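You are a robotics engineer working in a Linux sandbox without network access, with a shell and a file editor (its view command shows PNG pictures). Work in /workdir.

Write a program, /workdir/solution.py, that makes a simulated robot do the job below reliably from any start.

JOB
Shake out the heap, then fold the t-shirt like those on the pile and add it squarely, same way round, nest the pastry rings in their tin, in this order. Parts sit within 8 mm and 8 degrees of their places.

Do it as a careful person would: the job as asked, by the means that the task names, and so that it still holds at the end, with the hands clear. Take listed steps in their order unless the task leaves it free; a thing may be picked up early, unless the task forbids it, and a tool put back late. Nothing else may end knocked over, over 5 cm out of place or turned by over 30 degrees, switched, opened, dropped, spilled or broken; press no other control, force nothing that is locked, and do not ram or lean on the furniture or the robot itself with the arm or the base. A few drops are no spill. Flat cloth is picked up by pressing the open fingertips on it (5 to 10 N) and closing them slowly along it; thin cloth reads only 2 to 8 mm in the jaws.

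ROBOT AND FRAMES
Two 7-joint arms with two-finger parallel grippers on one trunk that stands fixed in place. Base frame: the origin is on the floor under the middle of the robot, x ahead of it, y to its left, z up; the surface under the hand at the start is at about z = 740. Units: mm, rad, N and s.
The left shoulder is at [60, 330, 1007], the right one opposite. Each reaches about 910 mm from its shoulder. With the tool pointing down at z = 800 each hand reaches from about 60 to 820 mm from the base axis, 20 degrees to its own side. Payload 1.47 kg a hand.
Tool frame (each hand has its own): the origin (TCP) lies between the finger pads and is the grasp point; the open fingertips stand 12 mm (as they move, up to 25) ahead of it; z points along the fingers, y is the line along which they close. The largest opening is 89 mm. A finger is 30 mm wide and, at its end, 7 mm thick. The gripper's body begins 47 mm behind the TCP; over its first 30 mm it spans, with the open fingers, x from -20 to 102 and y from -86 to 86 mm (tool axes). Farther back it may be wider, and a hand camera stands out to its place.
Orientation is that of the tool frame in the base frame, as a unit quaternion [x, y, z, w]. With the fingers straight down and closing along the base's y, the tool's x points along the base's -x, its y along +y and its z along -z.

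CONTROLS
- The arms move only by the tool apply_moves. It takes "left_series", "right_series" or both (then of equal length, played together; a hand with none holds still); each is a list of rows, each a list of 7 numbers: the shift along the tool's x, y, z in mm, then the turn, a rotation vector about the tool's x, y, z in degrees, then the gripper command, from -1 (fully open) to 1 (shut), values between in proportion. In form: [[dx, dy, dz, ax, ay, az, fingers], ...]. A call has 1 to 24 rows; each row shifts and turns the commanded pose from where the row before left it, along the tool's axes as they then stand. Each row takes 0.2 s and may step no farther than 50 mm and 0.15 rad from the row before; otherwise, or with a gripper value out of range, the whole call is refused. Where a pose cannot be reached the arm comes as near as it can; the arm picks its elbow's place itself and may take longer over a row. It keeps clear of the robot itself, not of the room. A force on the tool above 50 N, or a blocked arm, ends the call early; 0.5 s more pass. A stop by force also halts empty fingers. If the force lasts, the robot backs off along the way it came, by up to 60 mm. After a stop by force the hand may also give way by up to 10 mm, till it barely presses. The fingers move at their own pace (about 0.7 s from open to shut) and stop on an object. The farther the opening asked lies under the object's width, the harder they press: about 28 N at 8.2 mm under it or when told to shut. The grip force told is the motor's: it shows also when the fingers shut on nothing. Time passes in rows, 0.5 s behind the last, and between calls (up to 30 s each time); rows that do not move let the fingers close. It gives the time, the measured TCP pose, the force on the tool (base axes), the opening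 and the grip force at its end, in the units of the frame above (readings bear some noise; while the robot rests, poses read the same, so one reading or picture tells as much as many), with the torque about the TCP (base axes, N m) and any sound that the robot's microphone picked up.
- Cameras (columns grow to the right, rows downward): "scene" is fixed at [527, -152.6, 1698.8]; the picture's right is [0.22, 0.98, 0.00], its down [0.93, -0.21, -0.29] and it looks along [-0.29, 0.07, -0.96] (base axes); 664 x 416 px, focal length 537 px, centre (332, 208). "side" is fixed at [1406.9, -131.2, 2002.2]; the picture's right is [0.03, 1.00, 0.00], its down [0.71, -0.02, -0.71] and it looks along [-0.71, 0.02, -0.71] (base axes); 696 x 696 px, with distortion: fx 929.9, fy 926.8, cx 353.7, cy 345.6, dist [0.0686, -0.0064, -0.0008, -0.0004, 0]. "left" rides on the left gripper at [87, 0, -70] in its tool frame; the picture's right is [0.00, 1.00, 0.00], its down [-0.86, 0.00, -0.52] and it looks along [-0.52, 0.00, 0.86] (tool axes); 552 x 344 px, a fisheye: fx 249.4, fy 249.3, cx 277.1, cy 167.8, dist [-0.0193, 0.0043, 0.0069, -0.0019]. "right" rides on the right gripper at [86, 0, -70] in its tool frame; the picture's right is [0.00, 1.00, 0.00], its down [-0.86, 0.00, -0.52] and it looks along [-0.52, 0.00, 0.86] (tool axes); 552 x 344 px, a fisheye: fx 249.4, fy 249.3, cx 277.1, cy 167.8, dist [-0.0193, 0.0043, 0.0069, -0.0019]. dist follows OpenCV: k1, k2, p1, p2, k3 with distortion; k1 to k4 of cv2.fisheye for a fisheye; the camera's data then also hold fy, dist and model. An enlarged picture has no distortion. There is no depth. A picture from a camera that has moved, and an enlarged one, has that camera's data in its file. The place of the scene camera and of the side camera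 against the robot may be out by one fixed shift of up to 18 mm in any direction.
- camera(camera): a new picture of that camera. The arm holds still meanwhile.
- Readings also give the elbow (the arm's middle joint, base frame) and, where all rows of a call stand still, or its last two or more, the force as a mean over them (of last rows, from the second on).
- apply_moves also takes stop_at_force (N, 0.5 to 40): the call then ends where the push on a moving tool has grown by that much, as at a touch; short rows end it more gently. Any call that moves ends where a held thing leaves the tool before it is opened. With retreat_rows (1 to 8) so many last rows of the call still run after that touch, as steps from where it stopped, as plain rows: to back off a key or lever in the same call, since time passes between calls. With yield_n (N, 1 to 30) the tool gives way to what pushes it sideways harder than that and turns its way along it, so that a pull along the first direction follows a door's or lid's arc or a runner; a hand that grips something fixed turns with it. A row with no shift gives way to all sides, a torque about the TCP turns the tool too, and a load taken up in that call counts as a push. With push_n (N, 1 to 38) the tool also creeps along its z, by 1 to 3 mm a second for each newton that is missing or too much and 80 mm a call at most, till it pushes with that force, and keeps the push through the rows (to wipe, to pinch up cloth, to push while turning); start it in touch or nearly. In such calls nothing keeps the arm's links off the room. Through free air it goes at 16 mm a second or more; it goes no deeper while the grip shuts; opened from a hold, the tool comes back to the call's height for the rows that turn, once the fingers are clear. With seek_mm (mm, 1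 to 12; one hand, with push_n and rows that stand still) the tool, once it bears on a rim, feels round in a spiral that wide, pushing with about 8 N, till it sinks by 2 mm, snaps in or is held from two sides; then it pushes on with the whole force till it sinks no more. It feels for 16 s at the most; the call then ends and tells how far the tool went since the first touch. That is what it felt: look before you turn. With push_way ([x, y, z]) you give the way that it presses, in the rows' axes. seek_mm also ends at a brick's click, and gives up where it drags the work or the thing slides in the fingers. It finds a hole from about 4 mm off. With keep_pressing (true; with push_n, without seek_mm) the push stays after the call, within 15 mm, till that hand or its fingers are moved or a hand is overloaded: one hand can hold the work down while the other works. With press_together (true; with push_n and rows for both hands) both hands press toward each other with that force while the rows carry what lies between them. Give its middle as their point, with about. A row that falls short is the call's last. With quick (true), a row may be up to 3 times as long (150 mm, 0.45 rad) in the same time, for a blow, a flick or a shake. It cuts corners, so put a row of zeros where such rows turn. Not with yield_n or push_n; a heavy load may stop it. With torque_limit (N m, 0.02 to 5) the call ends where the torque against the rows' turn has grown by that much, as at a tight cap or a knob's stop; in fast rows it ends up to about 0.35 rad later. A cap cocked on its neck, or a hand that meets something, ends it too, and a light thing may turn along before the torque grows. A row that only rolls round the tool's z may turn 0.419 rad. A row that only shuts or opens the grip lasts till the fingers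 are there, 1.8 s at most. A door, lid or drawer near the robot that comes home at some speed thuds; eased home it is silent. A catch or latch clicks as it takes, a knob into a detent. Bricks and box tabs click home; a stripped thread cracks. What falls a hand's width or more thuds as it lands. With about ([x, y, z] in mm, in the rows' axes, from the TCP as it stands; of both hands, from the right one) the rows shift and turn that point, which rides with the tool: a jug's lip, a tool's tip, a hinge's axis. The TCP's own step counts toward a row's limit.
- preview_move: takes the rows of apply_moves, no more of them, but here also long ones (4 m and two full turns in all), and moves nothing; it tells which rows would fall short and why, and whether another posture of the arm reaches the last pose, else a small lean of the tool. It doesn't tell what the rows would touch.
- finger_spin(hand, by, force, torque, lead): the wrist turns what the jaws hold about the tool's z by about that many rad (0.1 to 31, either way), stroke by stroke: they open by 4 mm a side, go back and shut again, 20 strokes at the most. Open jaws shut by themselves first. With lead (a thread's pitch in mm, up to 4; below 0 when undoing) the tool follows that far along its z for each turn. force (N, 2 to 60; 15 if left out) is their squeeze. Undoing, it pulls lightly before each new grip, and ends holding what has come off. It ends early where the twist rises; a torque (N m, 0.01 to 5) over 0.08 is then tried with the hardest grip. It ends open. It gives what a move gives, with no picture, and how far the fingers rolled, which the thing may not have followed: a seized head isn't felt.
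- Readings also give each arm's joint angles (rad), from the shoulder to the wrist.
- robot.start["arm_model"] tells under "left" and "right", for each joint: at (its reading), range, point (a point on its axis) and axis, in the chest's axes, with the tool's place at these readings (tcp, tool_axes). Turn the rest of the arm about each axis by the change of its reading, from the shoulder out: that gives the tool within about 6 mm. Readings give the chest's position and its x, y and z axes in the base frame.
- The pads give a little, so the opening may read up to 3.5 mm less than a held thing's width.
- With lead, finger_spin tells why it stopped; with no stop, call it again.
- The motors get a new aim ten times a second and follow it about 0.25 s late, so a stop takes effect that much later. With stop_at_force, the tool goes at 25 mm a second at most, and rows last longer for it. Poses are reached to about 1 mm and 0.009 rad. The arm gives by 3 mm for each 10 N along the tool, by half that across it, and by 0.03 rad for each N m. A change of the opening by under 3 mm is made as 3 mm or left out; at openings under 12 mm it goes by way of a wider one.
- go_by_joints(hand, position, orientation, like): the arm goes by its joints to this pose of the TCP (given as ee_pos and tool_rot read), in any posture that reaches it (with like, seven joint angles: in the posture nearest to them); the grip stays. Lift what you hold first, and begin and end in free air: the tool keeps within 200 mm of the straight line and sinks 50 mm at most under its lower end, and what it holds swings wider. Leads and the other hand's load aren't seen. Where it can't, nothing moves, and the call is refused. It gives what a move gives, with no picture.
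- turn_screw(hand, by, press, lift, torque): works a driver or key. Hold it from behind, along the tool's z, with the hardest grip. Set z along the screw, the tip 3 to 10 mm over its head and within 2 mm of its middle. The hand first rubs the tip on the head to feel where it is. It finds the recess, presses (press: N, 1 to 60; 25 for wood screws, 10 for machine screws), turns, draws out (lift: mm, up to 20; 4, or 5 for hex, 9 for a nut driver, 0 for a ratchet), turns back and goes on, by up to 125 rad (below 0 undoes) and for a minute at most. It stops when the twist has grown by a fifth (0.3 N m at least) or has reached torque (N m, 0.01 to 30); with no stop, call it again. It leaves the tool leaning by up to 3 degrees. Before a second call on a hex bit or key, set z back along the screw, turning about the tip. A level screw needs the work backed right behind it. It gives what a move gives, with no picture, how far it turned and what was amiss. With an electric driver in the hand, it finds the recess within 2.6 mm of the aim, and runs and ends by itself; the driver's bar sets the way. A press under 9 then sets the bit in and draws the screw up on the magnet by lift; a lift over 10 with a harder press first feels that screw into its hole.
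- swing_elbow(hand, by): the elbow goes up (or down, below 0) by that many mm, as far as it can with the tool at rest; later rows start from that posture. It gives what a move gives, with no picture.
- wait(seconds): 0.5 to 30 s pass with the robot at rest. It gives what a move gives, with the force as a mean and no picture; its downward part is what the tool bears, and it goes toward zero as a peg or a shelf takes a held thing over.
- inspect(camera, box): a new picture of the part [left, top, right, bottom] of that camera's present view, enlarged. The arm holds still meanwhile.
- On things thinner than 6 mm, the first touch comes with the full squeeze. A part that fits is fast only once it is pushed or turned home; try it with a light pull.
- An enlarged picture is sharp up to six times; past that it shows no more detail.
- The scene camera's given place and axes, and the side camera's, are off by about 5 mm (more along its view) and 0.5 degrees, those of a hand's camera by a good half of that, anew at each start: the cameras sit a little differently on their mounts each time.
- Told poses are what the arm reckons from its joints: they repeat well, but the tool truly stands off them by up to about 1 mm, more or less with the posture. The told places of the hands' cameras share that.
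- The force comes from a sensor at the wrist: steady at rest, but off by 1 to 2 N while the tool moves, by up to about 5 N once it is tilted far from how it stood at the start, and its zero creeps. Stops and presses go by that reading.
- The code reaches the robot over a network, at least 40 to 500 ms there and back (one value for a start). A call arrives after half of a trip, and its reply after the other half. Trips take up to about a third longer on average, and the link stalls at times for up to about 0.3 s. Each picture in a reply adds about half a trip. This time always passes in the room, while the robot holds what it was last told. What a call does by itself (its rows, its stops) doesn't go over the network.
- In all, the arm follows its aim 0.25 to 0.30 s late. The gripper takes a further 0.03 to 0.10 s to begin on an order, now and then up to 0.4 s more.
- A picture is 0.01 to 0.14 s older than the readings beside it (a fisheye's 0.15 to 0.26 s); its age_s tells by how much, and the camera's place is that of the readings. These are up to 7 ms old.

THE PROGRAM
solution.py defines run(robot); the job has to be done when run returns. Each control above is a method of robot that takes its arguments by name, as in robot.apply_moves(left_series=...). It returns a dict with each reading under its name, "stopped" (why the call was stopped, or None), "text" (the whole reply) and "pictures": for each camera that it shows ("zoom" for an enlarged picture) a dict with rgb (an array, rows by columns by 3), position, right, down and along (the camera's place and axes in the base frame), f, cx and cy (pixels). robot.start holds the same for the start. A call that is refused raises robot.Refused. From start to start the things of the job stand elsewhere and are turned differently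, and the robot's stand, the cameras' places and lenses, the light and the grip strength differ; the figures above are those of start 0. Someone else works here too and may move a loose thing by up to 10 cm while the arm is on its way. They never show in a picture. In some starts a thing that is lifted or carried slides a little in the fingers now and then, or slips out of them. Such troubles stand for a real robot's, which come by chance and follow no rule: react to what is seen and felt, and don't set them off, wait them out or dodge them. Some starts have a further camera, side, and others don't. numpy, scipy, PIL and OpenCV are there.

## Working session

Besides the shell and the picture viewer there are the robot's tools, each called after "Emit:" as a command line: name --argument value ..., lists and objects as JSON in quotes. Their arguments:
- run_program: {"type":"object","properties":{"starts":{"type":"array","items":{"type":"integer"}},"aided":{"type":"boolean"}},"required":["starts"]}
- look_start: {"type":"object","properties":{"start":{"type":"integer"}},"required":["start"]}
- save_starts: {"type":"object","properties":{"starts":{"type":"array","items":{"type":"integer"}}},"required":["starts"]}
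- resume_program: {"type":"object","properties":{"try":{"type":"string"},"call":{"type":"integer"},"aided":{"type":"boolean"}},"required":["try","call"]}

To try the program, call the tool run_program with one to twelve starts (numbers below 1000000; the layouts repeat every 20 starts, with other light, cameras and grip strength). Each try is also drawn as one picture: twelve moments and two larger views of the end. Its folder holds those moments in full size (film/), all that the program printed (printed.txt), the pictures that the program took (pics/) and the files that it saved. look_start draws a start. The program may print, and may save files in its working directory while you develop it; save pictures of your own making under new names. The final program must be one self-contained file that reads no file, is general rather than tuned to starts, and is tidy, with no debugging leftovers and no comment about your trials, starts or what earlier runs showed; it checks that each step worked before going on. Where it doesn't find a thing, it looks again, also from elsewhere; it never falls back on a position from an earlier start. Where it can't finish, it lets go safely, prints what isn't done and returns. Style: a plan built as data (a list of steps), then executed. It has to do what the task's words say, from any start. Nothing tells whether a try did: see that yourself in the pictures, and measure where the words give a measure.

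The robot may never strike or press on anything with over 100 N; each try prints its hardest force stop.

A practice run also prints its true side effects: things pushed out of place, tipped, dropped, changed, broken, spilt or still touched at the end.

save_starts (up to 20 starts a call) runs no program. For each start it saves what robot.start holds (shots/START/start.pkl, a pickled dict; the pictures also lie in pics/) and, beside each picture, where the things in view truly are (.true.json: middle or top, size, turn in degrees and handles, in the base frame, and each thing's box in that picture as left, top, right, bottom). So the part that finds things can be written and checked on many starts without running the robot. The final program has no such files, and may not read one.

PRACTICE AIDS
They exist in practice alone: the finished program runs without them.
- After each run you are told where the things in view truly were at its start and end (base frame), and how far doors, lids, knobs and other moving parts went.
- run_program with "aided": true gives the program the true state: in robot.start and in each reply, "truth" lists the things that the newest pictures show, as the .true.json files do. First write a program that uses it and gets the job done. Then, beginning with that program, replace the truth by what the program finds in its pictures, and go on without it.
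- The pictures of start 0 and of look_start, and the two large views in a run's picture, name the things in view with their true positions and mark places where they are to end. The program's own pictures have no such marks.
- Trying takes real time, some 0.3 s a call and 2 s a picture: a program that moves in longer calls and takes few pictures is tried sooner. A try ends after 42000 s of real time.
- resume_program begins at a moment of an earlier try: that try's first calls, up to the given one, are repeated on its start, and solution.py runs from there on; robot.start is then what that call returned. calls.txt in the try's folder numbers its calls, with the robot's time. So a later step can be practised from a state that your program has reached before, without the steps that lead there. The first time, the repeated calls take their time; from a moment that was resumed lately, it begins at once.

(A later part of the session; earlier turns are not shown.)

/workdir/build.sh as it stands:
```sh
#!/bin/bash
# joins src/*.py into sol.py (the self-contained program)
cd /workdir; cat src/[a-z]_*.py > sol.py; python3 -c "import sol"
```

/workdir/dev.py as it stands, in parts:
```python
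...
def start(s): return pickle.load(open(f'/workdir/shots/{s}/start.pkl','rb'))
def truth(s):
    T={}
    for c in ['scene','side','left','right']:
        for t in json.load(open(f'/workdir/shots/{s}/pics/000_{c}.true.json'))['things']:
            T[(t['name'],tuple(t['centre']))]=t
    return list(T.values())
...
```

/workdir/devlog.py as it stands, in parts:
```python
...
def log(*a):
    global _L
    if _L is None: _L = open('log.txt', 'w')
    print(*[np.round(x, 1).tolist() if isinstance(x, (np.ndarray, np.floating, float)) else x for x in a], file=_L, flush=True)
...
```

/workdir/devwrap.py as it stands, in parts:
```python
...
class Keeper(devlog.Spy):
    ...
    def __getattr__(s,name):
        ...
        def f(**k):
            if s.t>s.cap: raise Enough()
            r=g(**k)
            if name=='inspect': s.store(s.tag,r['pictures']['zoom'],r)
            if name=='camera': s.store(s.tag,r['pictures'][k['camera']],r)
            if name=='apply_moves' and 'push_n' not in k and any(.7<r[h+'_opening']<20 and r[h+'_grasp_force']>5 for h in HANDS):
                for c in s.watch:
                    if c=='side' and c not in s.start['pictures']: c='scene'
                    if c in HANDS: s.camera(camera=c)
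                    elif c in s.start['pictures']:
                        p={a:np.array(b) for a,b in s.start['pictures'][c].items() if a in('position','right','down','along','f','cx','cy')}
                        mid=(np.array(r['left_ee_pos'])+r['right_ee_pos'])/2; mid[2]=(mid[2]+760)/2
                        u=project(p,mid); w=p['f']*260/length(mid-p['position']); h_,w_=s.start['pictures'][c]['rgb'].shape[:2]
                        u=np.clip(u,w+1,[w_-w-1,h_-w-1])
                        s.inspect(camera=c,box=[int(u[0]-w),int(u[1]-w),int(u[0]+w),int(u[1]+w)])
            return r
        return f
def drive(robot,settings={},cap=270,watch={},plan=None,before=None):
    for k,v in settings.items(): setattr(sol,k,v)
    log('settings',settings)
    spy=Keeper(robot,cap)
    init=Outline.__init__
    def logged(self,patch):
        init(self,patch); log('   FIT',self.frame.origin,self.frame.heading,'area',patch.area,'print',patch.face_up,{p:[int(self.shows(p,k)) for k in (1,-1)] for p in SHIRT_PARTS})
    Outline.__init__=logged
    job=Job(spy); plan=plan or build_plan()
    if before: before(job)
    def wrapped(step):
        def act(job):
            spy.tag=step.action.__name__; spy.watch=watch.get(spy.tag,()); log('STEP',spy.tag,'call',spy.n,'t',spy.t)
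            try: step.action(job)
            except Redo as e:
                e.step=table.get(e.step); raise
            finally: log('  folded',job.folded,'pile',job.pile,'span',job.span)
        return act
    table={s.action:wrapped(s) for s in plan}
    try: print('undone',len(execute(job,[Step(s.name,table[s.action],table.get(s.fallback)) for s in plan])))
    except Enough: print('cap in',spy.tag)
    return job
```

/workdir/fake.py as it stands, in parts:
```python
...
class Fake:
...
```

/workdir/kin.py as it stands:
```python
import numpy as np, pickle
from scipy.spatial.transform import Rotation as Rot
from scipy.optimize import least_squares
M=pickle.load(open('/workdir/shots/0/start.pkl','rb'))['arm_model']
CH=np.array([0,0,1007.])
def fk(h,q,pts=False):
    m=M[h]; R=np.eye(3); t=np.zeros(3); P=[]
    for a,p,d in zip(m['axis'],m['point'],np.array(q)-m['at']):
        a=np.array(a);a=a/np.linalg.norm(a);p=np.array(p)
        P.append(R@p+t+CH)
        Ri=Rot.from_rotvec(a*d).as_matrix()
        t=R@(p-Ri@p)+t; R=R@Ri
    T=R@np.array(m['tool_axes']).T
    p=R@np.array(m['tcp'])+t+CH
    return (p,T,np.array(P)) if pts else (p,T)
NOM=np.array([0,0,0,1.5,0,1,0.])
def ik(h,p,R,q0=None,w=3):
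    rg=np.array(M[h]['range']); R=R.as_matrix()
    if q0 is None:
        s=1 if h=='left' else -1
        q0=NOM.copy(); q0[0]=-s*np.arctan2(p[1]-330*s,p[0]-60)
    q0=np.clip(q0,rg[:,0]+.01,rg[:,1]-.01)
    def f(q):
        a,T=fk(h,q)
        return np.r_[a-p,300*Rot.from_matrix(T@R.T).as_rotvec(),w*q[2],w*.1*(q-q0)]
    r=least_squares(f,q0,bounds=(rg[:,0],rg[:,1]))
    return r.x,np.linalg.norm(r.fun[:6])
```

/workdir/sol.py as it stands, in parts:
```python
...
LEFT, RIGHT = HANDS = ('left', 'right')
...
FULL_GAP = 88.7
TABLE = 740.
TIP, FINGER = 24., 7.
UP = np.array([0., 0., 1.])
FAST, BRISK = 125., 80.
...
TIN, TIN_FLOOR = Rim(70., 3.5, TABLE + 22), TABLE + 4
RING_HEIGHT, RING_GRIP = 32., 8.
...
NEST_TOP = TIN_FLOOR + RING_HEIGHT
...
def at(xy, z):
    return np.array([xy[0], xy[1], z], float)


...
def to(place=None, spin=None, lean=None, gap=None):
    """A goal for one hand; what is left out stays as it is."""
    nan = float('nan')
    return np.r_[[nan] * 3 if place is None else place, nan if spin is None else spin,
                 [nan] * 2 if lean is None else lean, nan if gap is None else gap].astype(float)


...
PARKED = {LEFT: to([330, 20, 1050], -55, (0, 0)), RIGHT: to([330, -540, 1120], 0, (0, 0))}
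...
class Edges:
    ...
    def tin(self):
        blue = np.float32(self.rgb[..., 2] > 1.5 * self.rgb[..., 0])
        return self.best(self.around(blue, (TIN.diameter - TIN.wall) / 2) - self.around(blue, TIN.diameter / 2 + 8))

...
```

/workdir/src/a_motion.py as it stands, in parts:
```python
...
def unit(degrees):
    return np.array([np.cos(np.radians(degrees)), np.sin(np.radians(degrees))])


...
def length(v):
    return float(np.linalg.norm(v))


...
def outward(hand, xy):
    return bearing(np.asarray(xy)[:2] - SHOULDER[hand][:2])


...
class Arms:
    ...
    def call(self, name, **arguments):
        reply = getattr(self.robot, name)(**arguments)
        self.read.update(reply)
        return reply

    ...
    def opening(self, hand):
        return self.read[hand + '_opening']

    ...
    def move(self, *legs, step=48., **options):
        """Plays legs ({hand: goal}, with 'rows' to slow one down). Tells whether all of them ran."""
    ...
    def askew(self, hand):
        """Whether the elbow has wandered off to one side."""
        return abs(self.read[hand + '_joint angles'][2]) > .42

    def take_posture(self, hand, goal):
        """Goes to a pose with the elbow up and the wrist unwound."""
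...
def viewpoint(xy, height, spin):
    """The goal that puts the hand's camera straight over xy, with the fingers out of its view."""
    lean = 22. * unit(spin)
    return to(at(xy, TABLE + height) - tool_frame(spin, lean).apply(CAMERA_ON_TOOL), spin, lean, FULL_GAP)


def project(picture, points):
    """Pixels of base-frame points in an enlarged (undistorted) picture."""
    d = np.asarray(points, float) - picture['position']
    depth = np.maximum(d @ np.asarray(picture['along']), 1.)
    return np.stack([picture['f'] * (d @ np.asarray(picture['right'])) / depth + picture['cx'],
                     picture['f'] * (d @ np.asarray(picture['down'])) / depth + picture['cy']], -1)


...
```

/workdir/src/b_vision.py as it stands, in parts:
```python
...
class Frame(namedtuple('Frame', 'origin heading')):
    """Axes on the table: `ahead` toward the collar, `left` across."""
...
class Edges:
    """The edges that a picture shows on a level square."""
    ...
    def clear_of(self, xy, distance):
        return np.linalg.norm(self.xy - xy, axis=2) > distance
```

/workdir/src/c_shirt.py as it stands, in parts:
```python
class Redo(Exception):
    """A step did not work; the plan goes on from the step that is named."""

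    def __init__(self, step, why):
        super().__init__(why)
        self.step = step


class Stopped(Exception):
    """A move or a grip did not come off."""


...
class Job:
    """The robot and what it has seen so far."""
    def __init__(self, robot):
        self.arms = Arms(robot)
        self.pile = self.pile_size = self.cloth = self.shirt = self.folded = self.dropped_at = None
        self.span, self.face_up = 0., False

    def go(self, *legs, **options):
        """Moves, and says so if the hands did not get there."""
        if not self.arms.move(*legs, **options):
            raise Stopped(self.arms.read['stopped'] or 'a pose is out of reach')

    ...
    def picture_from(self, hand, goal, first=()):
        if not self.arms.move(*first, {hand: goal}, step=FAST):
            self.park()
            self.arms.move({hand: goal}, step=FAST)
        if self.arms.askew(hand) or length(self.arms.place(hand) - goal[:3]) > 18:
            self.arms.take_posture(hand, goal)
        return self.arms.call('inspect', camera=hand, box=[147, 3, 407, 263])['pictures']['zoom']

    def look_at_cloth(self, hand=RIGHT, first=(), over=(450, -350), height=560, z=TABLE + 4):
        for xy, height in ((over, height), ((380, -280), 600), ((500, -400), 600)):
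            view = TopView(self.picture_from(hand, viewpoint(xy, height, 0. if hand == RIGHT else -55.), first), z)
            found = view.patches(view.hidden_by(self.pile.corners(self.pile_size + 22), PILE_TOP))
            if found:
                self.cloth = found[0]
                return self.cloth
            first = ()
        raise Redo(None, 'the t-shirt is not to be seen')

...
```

```bash
cd /workdir; cat > src/d_rings.py <<'E'


def finger_reach(gap):
    """How far the fingertips stand ahead of the TCP."""
    return TIP - 12 * (gap / FULL_GAP) ** 2.5


def tool_axes(spin):
    return np.array([unit(spin), unit(spin + 90)])


def close_picture(job, rim, xy, spin, gap=None, back=0.):
    """A picture of a rim from just above it, or with the hand `back` from it."""
    arms, goal = job.arms, to(at(xy - back * unit(spin), max(rim.top + 58, 840 * (back > 0))), spin, (0, 0), gap)
    if arms.askew(LEFT) and not back:
        job.go({LEFT: to(at(arms.place(LEFT), 930))}, step=BRISK)
        arms.take_posture(LEFT, to(at(xy, 930), spin, (0, 0)))
    level = max(goal[2], min(arms.place(LEFT)[2], 860))
    job.go({LEFT: to(at(arms.place(LEFT), max(level, arms.place(LEFT)[2])))}, {LEFT: np.r_[at(goal, level), goal[3:]]}, {LEFT: goal},
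           step=48 if back else BRISK)
    return arms.call('inspect', camera=LEFT, box=[137, 20, 417, 300])['pictures']['zoom']


def locate(job, rim, xy, spin, gap=None, back=0.):
    """Where a rim lies that is expected at xy."""
    edges = Edges(close_picture(job, rim, xy, spin, gap, back), xy, rim.top + job.depth_error, rim.diameter / 2 + 16, .25)
    found, score = edges.rim(rim)
    if score < .64:
        raise Stopped(f'no rim of {rim.diameter:.0f} mm shows where it should')
    return found - job.side_error @ tool_axes(spin)


def find_rings(job):
    """Finds the tin and, largest first, the rings that are not yet in it."""
    job.go({RIGHT: PARKED[RIGHT]}, step=FAST)
    for xy, height in (((380, 50), 440), ((440, -10), 500), ((330, 90), 400)):
        edges = Edges(job.picture_from(LEFT, viewpoint(xy, height, outward(LEFT, xy)), [{LEFT: to(at(job.arms.place(LEFT), 900))}]),
                      np.array([400., 30.]), RINGS[0].top, 260, 1.)
        job.tin, score = edges.tin()
        seen, free, job.rings = score > .5, edges.clear_of(job.tin, 45), {}
        for ring in (ring for ring in RINGS if ring not in job.nested):
            job.rings[ring], score = edges.rim(ring, free)
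            seen, free = seen and score > .6, free & edges.clear_of(job.rings[ring], ring.diameter / 2 + 10)
        if seen:
            job.socket = None
            return
    raise Stopped('the tin or a ring is not to be seen')


def gauge_camera(job):
    """Looks at one ring from opposite sides: its size and its two places tell how the camera sits on the hand."""
    if job.side_error is not None:
        return
    ring = RINGS[0]
    xy = job.rings[ring]
    spins = outward(LEFT, xy) + np.array([-90., 90.])
    pictures = [close_picture(job, ring, xy, spin, ring.diameter + 16) for spin in spins]
    fits = {depth: [Edges(picture, xy, ring.top + depth, 50, .25).rim(ring) for picture in pictures] for depth in np.arange(-15., 10., 1.5)}
    depth = max(fits, key=lambda depth: sum(score for _, score in fits[depth]))
    (first, _), (second, _) = fits[depth]
    if min(score for _, score in fits[depth]) < .64 or length(first - second) > 22:
        raise Stopped('the largest ring does not show from both sides')
    job.depth_error, job.side_error = depth, tool_axes(spins[0]) @ (first - second) / 2


def roomiest_spin(job, ring):
    """The turn of the hand that keeps its fingers farthest from the things round a ring."""
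    xy, corners = job.rings[ring], job.pile.corners(job.pile_size)
    others = [(place, other.diameter / 2) for other, place in [*job.rings.items(), (TIN, job.tin)] if other != ring]
    others += [(place, 15.) for place in np.linspace(corners[2], corners[3], 9)]
    fingers = np.array([(along, side * (ring.diameter / 2 + 16)) for along in (-15, 0, 15) for side in (1, -1)])

    def room(turn):
        places = xy + fingers @ tool_axes(outward(LEFT, xy) + turn)
        return min(18., *(np.linalg.norm(places - place, axis=1).min() - radius for place, radius in others)) - abs(turn) / 40
    return outward(LEFT, xy) + max(np.arange(-90., 91., 10.), key=room)


def holds_ring(job, ring):
    return job.arms.read['left_grasp_force'] > 6 and abs(job.arms.opening(LEFT) + 1 - ring.diameter) < 3.5


def lower(job, xy, z, pace, *first):
    """Goes down gently. Tells whether the way was free."""
    job.arms.move(*first, {LEFT: to(at(xy, z)), 'step': pace}, stop_at_force=3)
    return job.arms.place(LEFT)[2] < z + 3 and not job.arms.read['stopped']


def release_ring(job, ring):
    place = job.arms.place(LEFT)
    job.go({LEFT: to(gap=ring.diameter + 5), 'rows': 3}, {LEFT: to(place + 12 * UP)}, {LEFT: to(place + 45 * UP)})


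def insert(job, ring, socket, aim, foot):
    """Lowers the held ring, whose foot is `foot` under the TCP, into the socket. On a rim it lifts and tries beside."""
    entry = socket.top + foot
    home = max(TIN_FLOOR + 1 + foot, socket.top + 4.5 + finger_reach(ring.diameter))
    tries = [np.zeros(2)] + [2.2 * unit(turn) for turn in (0, 180, 90, 270)] + [3.8 * unit(turn) for turn in range(0, 360, 45)]
    for shift in tries:
        xy = aim + shift @ tool_axes(job.arms.pose[LEFT][3])
        above = max(job.arms.place(LEFT)[2], entry + 1) + 4 * shift.any()
        job.go({LEFT: to(at(job.arms.place(LEFT), above))}, {LEFT: to(at(xy, above))})
        if not holds_ring(job, ring):
            raise Stopped('the ring slipped out')
        if not lower(job, xy, home, 2., {LEFT: to(at(xy, above))}):
            if job.arms.place(LEFT)[2] > entry - 9:
                continue
            job.go({LEFT: to(job.arms.place(LEFT) + 2.5 * UP)})
        return True
    return False


def nest_ring(ring, job):
    """Takes a ring by its top and lowers it into the tin, or into the ring that went in before it."""
    if ring in job.nested:
        return
    arms, gap = job.arms, ring.diameter + 16
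    socket = job.nested[-1]._replace(top=NEST_TOP) if job.nested else TIN
    if job.socket is None:
        job.socket = locate(job, socket, job.tin, outward(LEFT, job.tin), socket.diameter + 16)
        job.tin = job.tin if job.nested else job.socket
    spin, nest_spin = roomiest_spin(job, ring), outward(LEFT, job.tin)
    stand = locate(job, ring, job.rings[ring], spin, gap)
    height = ring.top - RING_GRIP + finger_reach(ring.diameter)
    if not lower(job, stand, height, 5., {LEFT: to(at(stand, height + 22)), 'step': 5.}):
        raise Stopped('the fingers met something')
    job.go({LEFT: to(at(stand, height), gap=ring.diameter - 4), 'rows': 3})
    if not holds_ring(job, ring):
        release_ring(job, ring)
        raise Stopped('the fingers missed the ring')
    off_centre, foot = (stand - arms.place(LEFT)[:2]) @ unit(spin), arms.place(LEFT)[2] - TABLE
    try:
        if length(locate(job, socket, job.socket, nest_spin, back=50.) - job.socket) > 7:
            raise Stopped('the tin has moved')
        toward_middle = (job.tin - job.socket) / max(length(job.tin - job.socket), 3.) * .7
        if not insert(job, ring, socket, job.socket + toward_middle - off_centre * unit(nest_spin), foot):
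            raise Stopped('the ring does not go in')
    except Stopped:
        if holds_ring(job, ring):
            job.go({LEFT: to(at(arms.place(LEFT), 840))}, {LEFT: to(at(stand, 840), spin)})
            lower(job, stand, height, 4.)
        release_ring(job, ring)
        raise
    release_ring(job, ring)
    job.socket = locate(job, ring._replace(top=NEST_TOP), job.socket, nest_spin, gap)
    job.nested.append(ring)
    del job.rings[ring]

E
cat > src/z_plan.py <<'E'

Step = namedtuple('Step', 'name action fallback tries', defaults=[None, 1])


def build_plan():
    """Each step names the one to go back to if it does not work, and how often it may be tried."""
    again, look = 'take a corner', 'find the tin and the rings'
    return [Step('find the pile', survey),
            Step('shake the heap', shake_heap, again, 2),
            Step(again, take_a_corner, again, 4),
            Step('take the far corner', take_the_far_corner, again, 4),
            Step('spread the t-shirt', spread_till_the_hem_shows, again, 3),
            Step('lay it flat', lay_flat, again, 3),
            Step('fold its first side', fold_first_side, again, 3),
            Step('fold its second side', fold_second_side, again, 3),
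            Step('fold it in half', fold_in_half, again, 3),
            Step('add it to the pile', add_to_pile, again, 3),
            Step(look, find_rings, look, 2),
            Step('gauge the camera', gauge_camera, look, 3),
            *(Step(f'nest the {ring.diameter:.0f} mm ring', partial(nest_ring, ring), look, 4) for ring in RINGS)]


def execute(job, plan):
    """Runs the steps in turn, going back where one of them did not work. Returns what is left undone."""
    names, index, failures = [step.name for step in plan], 0, Counter()
    while index < len(plan):
        step = plan[index]
        try:
            step.action(job)
            index += 1
        except Stopped as trouble:
            print(f'{step.name}: {trouble}')
            failures[step.name] += 1
            if failures[step.name] >= step.tries:
                break
            index = names.index(step.fallback)
    return names[index:]


def run(robot):
    undone = execute(Job(robot), build_plan())
    print('Not done: ' + ', '.join(undone) if undone else 'Done.')
E
python3 - <<'E'
p='/workdir/src/c_shirt.py'; s=open(p).read()
i=s.index('class Redo'); j=s.index('class Stopped')
s=s[:i]+s[j:]
s=s.replace("raise Redo(None, ","raise Stopped(")
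s=s.replace("        self.span, self.face_up = 0., False\n","        self.span, self.face_up = 0., False\n        self.tin = self.socket = self.side_error = self.depth_error = None\n        self.rings, self.nested = {}, []\n")
open(p,'w').write(s)
p='/workdir/devwrap.py'; s=open(p).read()
s=s.replace("""u=project(p,mid); w=p['f']*260/length(mid-p['position']); h_,w_=s.start['pictures'][c]['rgb'].shape[:2]
                        u=np.clip(u,w+1,[w_-w-1,h_-w-1])""","""u=project(p,mid); h_,w_=s.start['pictures'][c]['rgb'].shape[:2]; w=min(p['f']*260/length(mid-p['position']),h_/2-3)
                        u=np.clip(u,w+1,[w_-w-1,h_-w-1])""")
i=s.index("    def wrapped(step):")
s=s[:i]+'''    def wrapped(step):
        def act(job):
            spy.tag=getattr(step.action,'__name__','ring'+step.name[9:11]); spy.watch=watch.get(spy.tag,()); log('STEP',spy.tag,'call',spy.n,'t',spy.t)
            try: step.action(job)
            except Stopped as e: log('  STOPPED',e); raise
            finally:
                if 'ring' in spy.tag or 'gauge' in spy.tag: log('  RINGS',job.tin,job.socket,job.side_error,job.depth_error,{k.split()[0]:[int(x) for x in v['centre']] for k,v in spy.truth.items() if 'ring' in k})
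                else: log('  folded',job.folded,'pile',job.pile,'span',job.span)
        return act
    rim=Edges.rim
    def rim_logged(self,r,allowed=True):
        out=rim(self,r,allowed)
        if spy.tag!='gauge_camera': log('   RIM',r.diameter,out[0],round(float(out[1]),2))
        return out
    Edges.rim=rim_logged
    try: print('undone',len(execute(job,[s._replace(action=wrapped(s),tries=min(s.tries,tries)) for s in plan])))
    except Enough: print('cap in',spy.tag)
    return job
'''
s=s.replace("plan=None,before=None)","plan=None,before=None,tries=9)")
open(p,'w').write(s)
E
./build.sh; cat > wrap013.py <<'E'
import sys; sys.path.insert(0,'/workdir')
import devwrap, devlog, sol
def run(robot):
    P=sol.build_plan()
    devwrap.drive(robot,cap=260,plan=P[:1]+P[10:])
E
cp wrap013.py solution.py; cat fake.py | head -70
```

```text
"""offline stand-in for the robot: checks row limits and reach only"""
import numpy as np, glob
from scipy.spatial.transform import Rotation as Rot
from dev import start, truth, loadpic
from kin import ik, fk
from coll import clearance
class Fake:
    class Refused(Exception): pass
    def __init__(s,S,pic=None):
        s.start=start(S); s.start['truth']=truth(S); s.d=dict(s.start); s.d.pop('truth'); s.d.pop('pictures'); s.d.update(stopped=None,text=''); s.t=0; s.n=0
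        s.q={h:np.array(s.d[h+'_joint angles']) for h in ('left','right')}; s.pic=pic
    def apply_moves(s,left_series=None,right_series=None,quick=False,**k):
        m=3 if quick else 1; n=0; s.n+=1; Q={h:[(s.q[h].copy(),s.d[h+'_opening'])] for h in s.q}
        if left_series and right_series: assert len(left_series)==len(right_series)
        for h,rows in (('left',left_series),('right',right_series)):
            if not rows: continue
            assert 1<=len(rows)<=24; n=len(rows)
            p=np.array(s.d[h+'_ee_pos']);R=Rot.from_quat(s.d[h+'_tool_rot']); worst=0; j7=0
            for r in rows:
                assert np.linalg.norm(r[:3])<=50*m and np.radians(np.linalg.norm(r[3:6]))<=.15*m and abs(r[6])<=1
                p=p+R.apply(r[:3]);R=R*Rot.from_rotvec(np.radians(r[3:6]))
                q0=s.q[h].copy(); q0[3]=max(q0[3],.6)
                s.q[h],e=ik(h,p,R,q0,w=1); j7=max(j7,abs(s.q[h][6]),abs(s.q[h][4]))
                Q[h].append((s.q[h].copy(),(1-r[6])*44.35))
                if e>worst: worst=e; at=(p.round(),s.q[h].round(2))
            if worst>2 or j7>2.5 or s.q[h][3]>3.05: print('  call',s.n,'reach',h,round(worst),round(j7,2),at)
            s.d[h+'_ee_pos']=p.round(1).tolist();s.d[h+'_tool_rot']=R.as_quat().tolist();s.d[h+'_joint angles']=s.q[h].tolist()
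            s.d[h+'_opening']=max(3.,(1-rows[-1][6])*44.35)
        C=[(clearance(*[Q[h][min(i,len(Q[h])-1)][0] for h in Q],*[Q[h][min(i,len(Q[h])-1)][1] for h in Q])[0],i) for i in range(1,n+1)]
        if min(C)[0][0]<45: print('  call',s.n,'clear',[c[0][0] for c in C],min(C))
        J6=[round(min(q[5] for q,g in Q[h]),2) for h in Q]
        if min(J6)<.2: print('  call',s.n,'J6',J6)
        s.t+=n*.2+.8; s.d['time']=round(s.t,1); return dict(s.d)
    def go_by_joints(s,hand,position,orientation,like):
        s.n+=1; s.q[hand],e=ik(hand,np.array(position),Rot.from_quat(orientation),np.array(like))
        if e>2: print('  reach joints',hand,e)
        s.d[hand+'_ee_pos']=position;s.d[hand+'_tool_rot']=orientation;s.d[hand+'_joint angles']=s.q[hand].tolist(); return dict(s.d)
    def wait(s,seconds): s.n+=1; s.t+=seconds; return dict(s.d)
    def camera(s,camera):
        s.n+=1; s.t+=.5; return {'stopped':None,'text':'','pictures':{camera:s.start['pictures'].get(camera)}}
    def inspect(s,camera,box):
        s.n+=1; s.t+=.5; r={'stopped':None,'text':'','pictures':{}}
        r['pictures']['zoom']=s.pic(s,r); return r
```

```bash
cd /workdir; cat > dryr.py <<'E'
import sys, numpy as np, sol
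from fake import Fake
from dev import truth
def dry(S):
    f=Fake(S,None); T={round(t['size'][0]/9.7):np.array(t['centre'][:2]) for t in truth(S) if 'ring' in t['name']}
    f.pic=lambda s,r: None
    am=f.apply_moves
    def moves(**k):
        r=am(**k); r['left_grasp_force']=18; r['left_opening']+=3; return r
    f.apply_moves=moves
    class E:
        def __init__(s,p,xy,z,reach,cell): s.xy=xy; s.reach=reach
        def tin(s): return T[7],1
        def clear_of(s,a,b): return True
        def rim(s,r,a=True): return (T[round(r.diameter/9.7)] if s.reach>100 else s.xy),.9
    sol.Edges=E
    job=sol.Job(f); job.pile,job.pile_size=sol.Frame(np.array([650,0.]),0),sol.FOLDED
    job.arms.take_posture('right',sol.PARKED['right']); job.arms.take_posture('left',sol.viewpoint((560,0),520,-33))
    print(S,sol.execute(job,sol.build_plan()[10:]),f.t,f.n)
for S in sys.argv[1:]: dry(int(S))
E
python3 dryr.py 5 7 2>&1 | cut -c1-200 | tail -30
```

```text
5 [] 112.7 67
7 [] 109.5 67
```

Emit:
run_program --starts '[28,29,30,31,32,33,34]' --aided true

```text
start 28: the program ran to its end; ended at 160 s after 74 calls; force stops 0; side effects: none; picture: runs/013_start28/film.png
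truly, at the start (base frame, mm): pink t-shirt middle [494.0, -325.0, 775.0], its own corners (two of the hem, then the upper outer ends) [[428.0, -321.0, 741.0], [486.0, -320.0, 741.0], [528.0, -420.0, 741.0], [439.0, -247.0, 746.0]], the middle of its top edge [580.0, -326.0, 750.0], 19% lying open; ring tin middle [377.0, -17.0, 751.0], turned -83.0 degrees; largest pastry ring middle [374.0, 82.0, 756.0], turned -91.0 degrees; large pastry ring middle [289.0, -41.0, 756.0], turned -75.0 degrees; medium pastry ring middle [280.0, 30.0, 756.0], turned -88.0 degrees; small pastry ring middle [433.0, 150.0, 756.0], turned -99.0 degrees; smallest pastry ring middle [345.0, 170.0, 756.0], turned -83.0 degrees; folded pink t-shirt middle [589.0, -19.0, 771.0], turned -96.0 degrees; folded pink t-shirt middle [587.0, -21.0, 750.0], turned -99.0 degrees
truly, at the end (base frame, mm): pink t-shirt middle [494.0, -325.0, 775.0], its own corners (two of the hem, then the upper outer ends) [[428.0, -321.0, 741.0], [486.0, -320.0, 741.0], [528.0, -420.0, 741.0], [439.0, -247.0, 746.0]], the middle of its top edge [580.0, -326.0, 750.0], 19% lying open; ring tin middle [356.0, -92.0, 751.0], turned -82.0 degrees; largest pastry ring middle [355.0, -93.0, 760.0], turned -107.0 degrees; large pastry ring middle [356.0, -93.0, 760.0], turned -69.0 degrees; medium pastry ring middle [355.0, -94.0, 760.0], turned -91.0 degrees; small pastry ring middle [354.0, -94.0, 760.0], turned -131.0 degrees; smallest pastry ring middle [354.0, -94.0, 760.0], turned -105.0 degrees; folded pink t-shirt middle [589.0, -19.0, 771.0], turned -96.0 degrees; folded pink t-shirt middle [587.0, -21.0, 750.0], turned -99.0 degrees; espresso cup middle [353.0, -638.0, 764.0], turned 90.0 degrees; white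 truffle middle [283.0, -615.0, 753.0], turned -90.0 degrees; mini tartlet middle [283.0, -688.0, 751.0], turned -90.0 degrees; mini canele middle [355.0, -725.0, 756.0], turned -90.0 degrees; pistachio cake middle [283.0, -765.0, 749.0], turned -90.0 degrees; mousse glass middle [355.0, -800.0, 763.0], turned -90.0 degrees
nest the 58 mm ring: no rim of 70 mm shows where it should
undone 0

start 29: the program ran to its end; ended at 105 s after 48 calls; force stops 0; side effects: none; picture: runs/013_start29/film.png
truly, at the start (base frame, mm): pink t-shirt middle [494.0, -325.0, 775.0], its own corners (two of the hem, then the upper outer ends) [[428.0, -321.0, 741.0], [486.0, -320.0, 741.0], [529.0, -419.0, 741.0], [439.0, -247.0, 746.0]], the middle of its top edge [580.0, -325.0, 750.0], 19% lying open; ring tin middle [406.0, -55.0, 751.0], turned -115.0 degrees; largest pastry ring middle [486.0, 119.0, 756.0], turned -67.0 degrees; large pastry ring middle [310.0, -75.0, 756.0], turned -91.0 degrees; medium pastry ring middle [307.0, 16.0, 756.0], turned -82.0 degrees; small pastry ring middle [382.0, 52.0, 756.0], turned -100.0 degrees; smallest pastry ring middle [303.0, 138.0, 756.0], turned -63.0 degrees; folded pink t-shirt middle [675.0, -4.0, 771.0], turned -92.0 degrees; folded pink t-shirt middle [674.0, -3.0, 750.0], turned -94.0 degrees; espresso cup middle [353.0, -638.0, 764.0], turned 90.0 degrees; white truffle middle [283.0, -615.0, 753.0], turned -90.0 degrees
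truly, at the end (base frame, mm): pink t-shirt middle [494.0, -325.0, 775.0], its own corners (two of the hem, then the upper outer ends) [[428.0, -321.0, 741.0], [486.0, -320.0, 741.0], [529.0, -419.0, 741.0], [439.0, -247.0, 746.0]], the middle of its top edge [580.0, -325.0, 750.0], 19% lying open; ring tin middle [406.0, -55.0, 751.0], turned -115.0 degrees; largest pastry ring middle [487.0, 122.0, 756.0], turned -70.0 degrees; large pastry ring middle [310.0, -75.0, 756.0], turned -91.0 degrees; medium pastry ring middle [307.0, 16.0, 756.0], turned -82.0 degrees; small pastry ring middle [382.0, 52.0, 756.0], turned -100.0 degrees; smallest pastry ring middle [303.0, 138.0, 756.0], turned -63.0 degrees; folded pink t-shirt middle [674.0, -3.0, 750.0], turned -94.0 degrees; folded pink t-shirt middle [675.0, -4.0, 771.0], turned -92.0 degrees; espresso cup middle [353.0, -638.0, 764.0], turned 90.0 degrees; white truffle middle [283.0, -615.0, 753.0], turned -90.0 degrees; mini tartlet middle [283.0, -688.0, 751.0], turned -90.0 degrees; mini canele middle [355.0, -725.0, 756.0], turned -90.0 degrees; pistachio cake middle [283.0, -765.0, 749.0], turned -90.0 degrees; mousse glass middle [355.0, -800.0, 763.0], turned -90.0 degrees
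nest the 58 mm ring: the fingers missed the ring
nest the 58 mm ring: the fingers missed the ring
nest the 58 mm ring: the fingers missed the ring
nest the 58 mm ring: the fingers missed the ring
undone 5

start 30: the program ran to its end; ended at 121 s after 69 calls; force stops 0; side effects: none; picture: runs/013_start30/film.png
truly, at the start (base frame, mm): pink t-shirt middle [494.0, -325.0, 775.0], its own corners (two of the hem, then the upper outer ends) [[428.0, -321.0, 741.0], [486.0, -320.0, 741.0], [528.0, -420.0, 741.0], [439.0, -247.0, 746.0]], the middle of its top edge [580.0, -326.0, 750.0], 19% lying open; ring tin middle [393.0, -26.0, 751.0], turned -69.0 degrees; largest pastry ring middle [399.0, 65.0, 756.0], turned -93.0 degrees; large pastry ring middle [286.0, -22.0, 756.0], turned -81.0 degrees; medium pastry ring middle [294.0, 86.0, 756.0], turned -95.0 degrees; small pastry ring middle [390.0, 162.0, 756.0], turned -97.0 degrees; smallest pastry ring middle [301.0, 144.0, 756.0], turned -118.0 degrees; folded pink t-shirt middle [627.0, 59.0, 771.0], turned -90.0 degrees; folded pink t-shirt middle [625.0, 62.0, 750.0], turned -92.0 degrees
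truly, at the end (base frame, mm): pink t-shirt middle [494.0, -325.0, 775.0], its own corners (two of the hem, then the upper outer ends) [[428.0, -321.0, 741.0], [486.0, -320.0, 741.0], [528.0, -420.0, 741.0], [439.0, -247.0, 746.0]], the middle of its top edge [580.0, -326.0, 750.0], 19% lying open; ring tin middle [393.0, -26.0, 751.0], turned -69.0 degrees; largest pastry ring middle [392.0, -25.0, 760.0], turned -92.0 degrees; large pastry ring middle [392.0, -24.0, 760.0], turned -70.0 degrees; medium pastry ring middle [392.0, -24.0, 760.0], turned -89.0 degrees; small pastry ring middle [392.0, -24.0, 760.0], turned -122.0 degrees; smallest pastry ring middle [391.0, -24.0, 760.0], turned -122.0 degrees; folded pink t-shirt middle [627.0, 59.0, 771.0], turned -90.0 degrees; folded pink t-shirt middle [625.0, 62.0, 750.0], turned -92.0 degrees; espresso cup middle [353.0, -638.0, 764.0], turned 90.0 degrees; white truffle middle [283.0, -615.0, 753.0], turned -90.0 degrees; mini tartlet middle [283.0, -688.0, 751.0], turned -90.0 degrees; mini canele middle [355.0, -725.0, 756.0], turned -90.0 degrees; pistachio cake middle [283.0, -765.0, 749.0], turned -90.0 degrees; mousse glass middle [355.0, -800.0, 763.0], turned -90.0 degrees
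undone 0

start 31: the program ran to its end; ended at 120 s after 69 calls; force stops 0; side effects: none; picture: runs/013_start31/film.png
truly, at the start (base frame, mm): pink t-shirt middle [494.0, -325.0, 775.0], its own corners (two of the hem, then the upper outer ends) [[428.0, -321.0, 741.0], [486.0, -320.0, 741.0], [528.0, -420.0, 741.0], [439.0, -247.0, 746.0]], the middle of its top edge [580.0, -326.0, 750.0], 19% lying open; ring tin middle [427.0, -69.0, 751.0], turned -86.0 degrees; largest pastry ring middle [394.0, 66.0, 756.0], turned -117.0 degrees; large pastry ring middle [343.0, -31.0, 756.0], turned -80.0 degrees; medium pastry ring middle [307.0, 86.0, 756.0], turned -80.0 degrees; small pastry ring middle [468.0, 90.0, 756.0], turned -95.0 degrees; smallest pastry ring middle [304.0, 140.0, 756.0], turned -83.0 degrees; folded pink t-shirt middle [644.0, -44.0, 771.0], turned -89.0 degrees; folded pink t-shirt middle [643.0, -41.0, 750.0], turned -91.0 degrees
truly, at the end (base frame, mm): pink t-shirt middle [494.0, -325.0, 775.0], its own corners (two of the hem, then the upper outer ends) [[428.0, -321.0, 741.0], [486.0, -320.0, 741.0], [528.0, -420.0, 741.0], [439.0, -247.0, 746.0]], the middle of its top edge [580.0, -326.0, 750.0], 19% lying open; ring tin middle [427.0, -69.0, 751.0], turned -86.0 degrees; largest pastry ring middle [427.0, -69.0, 760.0], turned -126.0 degrees; large pastry ring middle [427.0, -69.0, 760.0], turned -75.0 degrees; medium pastry ring middle [428.0, -69.0, 760.0], turned -70.0 degrees; small pastry ring middle [427.0, -69.0, 760.0], turned -114.0 degrees; smallest pastry ring middle [427.0, -68.0, 760.0], turned -92.0 degrees; folded pink t-shirt middle [644.0, -44.0, 771.0], turned -89.0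 degrees; folded pink t-shirt middle [643.0, -41.0, 750.0], turned -91.0 degrees; espresso cup middle [353.0, -638.0, 764.0], turned 90.0 degrees; white truffle middle [283.0, -615.0, 753.0], turned -90.0 degrees; mini tartlet middle [283.0, -688.0, 751.0], turned -90.0 degrees; mini canele middle [355.0, -725.0, 756.0], turned -90.0 degrees; pistachio cake middle [283.0, -765.0, 749.0], turned -90.0 degrees; mousse glass middle [355.0, -800.0, 763.0], turned -90.0 degrees
undone 0

start 32: the program ran to its end; ended at 116 s after 69 calls; force stops 0; side effects: none; picture: runs/013_start32/film.png
truly, at the start (base frame, mm): pink t-shirt middle [486.0, -335.0, 775.0], its own corners (two of the hem, then the upper outer ends) [[552.0, -339.0, 741.0], [494.0, -340.0, 741.0], [451.0, -241.0, 741.0], [541.0, -414.0, 746.0]], the middle of its top edge [400.0, -335.0, 750.0], 19% lying open; ring tin middle [427.0, -44.0, 751.0], turned -120.0 degrees; largest pastry ring middle [483.0, 97.0, 756.0], turned -105.0 degrees; large pastry ring middle [302.0, -33.0, 756.0], turned -91.0 degrees; medium pastry ring middle [360.0, 61.0, 756.0], turned -91.0 degrees; small pastry ring middle [405.0, 166.0, 756.0], turned -90.0 degrees; smallest pastry ring middle [249.0, 1.0, 756.0], turned -86.0 degrees; folded pink t-shirt middle [690.0, 15.0, 771.0], turned -107.0 degrees
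truly, at the end (base frame, mm): pink t-shirt middle [486.0, -335.0, 775.0], its own corners (two of the hem, then the upper outer ends) [[552.0, -339.0, 741.0], [494.0, -340.0, 741.0], [451.0, -241.0, 741.0], [541.0, -414.0, 746.0]], the middle of its top edge [400.0, -335.0, 750.0], 19% lying open; ring tin middle [427.0, -44.0, 751.0], turned -120.0 degrees; largest pastry ring middle [427.0, -43.0, 760.0], turned -121.0 degrees; large pastry ring middle [427.0, -43.0, 760.0], turned -80.0 degrees; medium pastry ring middle [427.0, -43.0, 760.0], turned -93.0 degrees; small pastry ring middle [358.0, 7.0, 755.0], turned -88.0 degrees; smallest pastry ring middle [249.0, 1.0, 756.0], turned -86.0 degrees; espresso cup middle [353.0, -638.0, 764.0], turned 90.0 degrees; white truffle middle [283.0, -615.0, 753.0], turned -90.0 degrees; mini tartlet middle [283.0, -688.0, 751.0], turned -90.0 degrees; mini canele middle [355.0, -725.0, 756.0], turned -90.0 degrees; pistachio cake middle [283.0, -765.0, 749.0], turned -90.0 degrees; mousse glass middle [355.0, -800.0, 763.0], turned -90.0 degrees
nest the 30 mm ring: stopped in row 7 (left hand): the held thing left the tool; the commanded pose is now the measured one
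find the tin and the rings: the tin or a ring is not to be seen
find the tin and the rings: the tin or a ring is not to be seen
undone 7

start 33: the program ran to its end; ended at 175 s after 79 calls; force stops 0; side effects: none; picture: runs/013_start33/film.png
truly, at the start (base frame, mm): pink t-shirt middle [486.0, -335.0, 775.0], its own corners (two of the hem, then the upper outer ends) [[552.0, -339.0, 741.0], [494.0, -340.0, 741.0], [451.0, -241.0, 741.0], [541.0, -414.0, 746.0]], the middle of its top edge [400.0, -335.0, 750.0], 19% lying open; ring tin middle [385.0, -50.0, 751.0], turned -83.0 degrees; largest pastry ring middle [372.0, 52.0, 756.0], turned -70.0 degrees; large pastry ring middle [288.0, -25.0, 756.0], turned -95.0 degrees; medium pastry ring middle [269.0, 77.0, 756.0], turned -74.0 degrees; small pastry ring middle [446.0, 115.0, 756.0], turned -81.0 degrees; smallest pastry ring middle [405.0, 161.0, 756.0], turned -64.0 degrees; folded pink t-shirt middle [627.0, 33.0, 771.0], turned -76.0 degrees; folded pink t-shirt middle [626.0, 43.0, 750.0], turned -79.0 degrees
truly, at the end (base frame, mm): pink t-shirt middle [486.0, -335.0, 775.0], its own corners (two of the hem, then the upper outer ends) [[552.0, -339.0, 741.0], [494.0, -340.0, 741.0], [451.0, -241.0, 741.0], [541.0, -414.0, 746.0]], the middle of its top edge [400.0, -335.0, 750.0], 19% lying open; ring tin middle [385.0, -50.0, 751.0], turned -83.0 degrees; largest pastry ring middle [384.0, -49.0, 760.0], turned -79.0 degrees; large pastry ring middle [384.0, -48.0, 760.0], turned -90.0 degrees; medium pastry ring middle [383.0, -46.0, 760.0], turned -72.0 degrees; small pastry ring middle [383.0, -46.0, 760.0], turned -98.0 degrees; smallest pastry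 ring middle [405.0, 161.0, 756.0], turned -64.0 degrees; espresso cup middle [353.0, -638.0, 764.0], turned 90.0 degrees; white truffle middle [283.0, -615.0, 753.0], turned -90.0 degrees; mini tartlet middle [283.0, -688.0, 751.0], turned -90.0 degrees; mini canele middle [355.0, -725.0, 756.0], turned -90.0 degrees; pistachio cake middle [283.0, -765.0, 749.0], turned -90.0 degrees; mousse glass middle [355.0, -800.0, 763.0], turned -90.0 degrees; folded pink t-shirt middle [627.0, 33.0, 771.0], turned -76.0 degrees; folded pink t-shirt middle [626.0, 43.0, 750.0], turned -79.0 degrees
nest the 48 mm ring: the fingers missed the ring
nest the 30 mm ring: the ring slipped out
find the tin and the rings: the tin or a ring is not to be seen
find the tin and the rings: the tin or a ring is not to be seen
undone 7

start 34: the program ran to its end; ended at 103 s after 63 calls; force stops 0; side effects: none; picture: runs/013_start34/film.png
truly, at the start (base frame, mm): pink t-shirt middle [494.0, -325.0, 775.0], its own corners (two of the hem, then the upper outer ends) [[428.0, -321.0, 741.0], [486.0, -320.0, 741.0], [528.0, -420.0, 741.0], [439.0, -247.0, 746.0]], the middle of its top edge [580.0, -326.0, 750.0], 19% lying open; ring tin middle [404.0, -41.0, 751.0], turned -109.0 degrees; largest pastry ring middle [421.0, 64.0, 756.0], turned -72.0 degrees; large pastry ring middle [302.0, -10.0, 756.0], turned -77.0 degrees; medium pastry ring middle [273.0, 86.0, 756.0], turned -78.0 degrees; small pastry ring middle [493.0, 156.0, 756.0], turned -61.0 degrees; smallest pastry ring middle [336.0, 145.0, 756.0], turned -100.0 degrees; folded pink t-shirt middle [620.0, -33.0, 771.0], turned -98.0 degrees; folded pink t-shirt middle [618.0, -36.0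, 750.0], turned -101.0 degrees; checked napkin middle [838.0, -331.0, 766.0], its own corners [[832.0, -343.0, 741.0], [761.0, -419.0, 746.0], [949.0, -332.0, 744.0], [888.0, -226.0, 740.0]], 19% lying open
truly, at the end (base frame, mm): pink t-shirt middle [494.0, -325.0, 775.0], its own corners (two of the hem, then the upper outer ends) [[428.0, -321.0, 741.0], [486.0, -320.0, 741.0], [528.0, -420.0, 741.0], [439.0, -247.0, 746.0]], the middle of its top edge [580.0, -326.0, 750.0], 19% lying open; ring tin middle [404.0, -41.0, 751.0], turned -109.0 degrees; largest pastry ring middle [404.0, -42.0, 760.0], turned -84.0 degrees; large pastry ring middle [404.0, -41.0, 760.0], turned -66.0 degrees; medium pastry ring middle [316.0, -27.0, 759.0], turned -31.0 degrees; small pastry ring middle [493.0, 156.0, 756.0], turned -61.0 degrees; smallest pastry ring middle [336.0, 145.0, 756.0], turned -100.0 degrees; espresso cup middle [353.0, -638.0, 764.0], turned 90.0 degrees; white truffle middle [283.0, -615.0, 753.0], turned -90.0 degrees; mini tartlet middle [283.0, -688.0, 751.0], turned -90.0 degrees; mini canele middle [355.0, -725.0, 756.0], turned -90.0 degrees; pistachio cake middle [283.0, -765.0, 749.0], turned -90.0 degrees; mousse glass middle [355.0, -800.0, 763.0], turned -90.0 degrees
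nest the 39 mm ring: no rim of 39 mm shows where it should
nest the 39 mm ring: stopped in row 6 (left hand): the held thing left the tool; the commanded pose is now the measured one
find the tin and the rings: the tin or a ring is not to be seen
find the tin and the rings: the tin or a ring is not to be seen
undone 7
```

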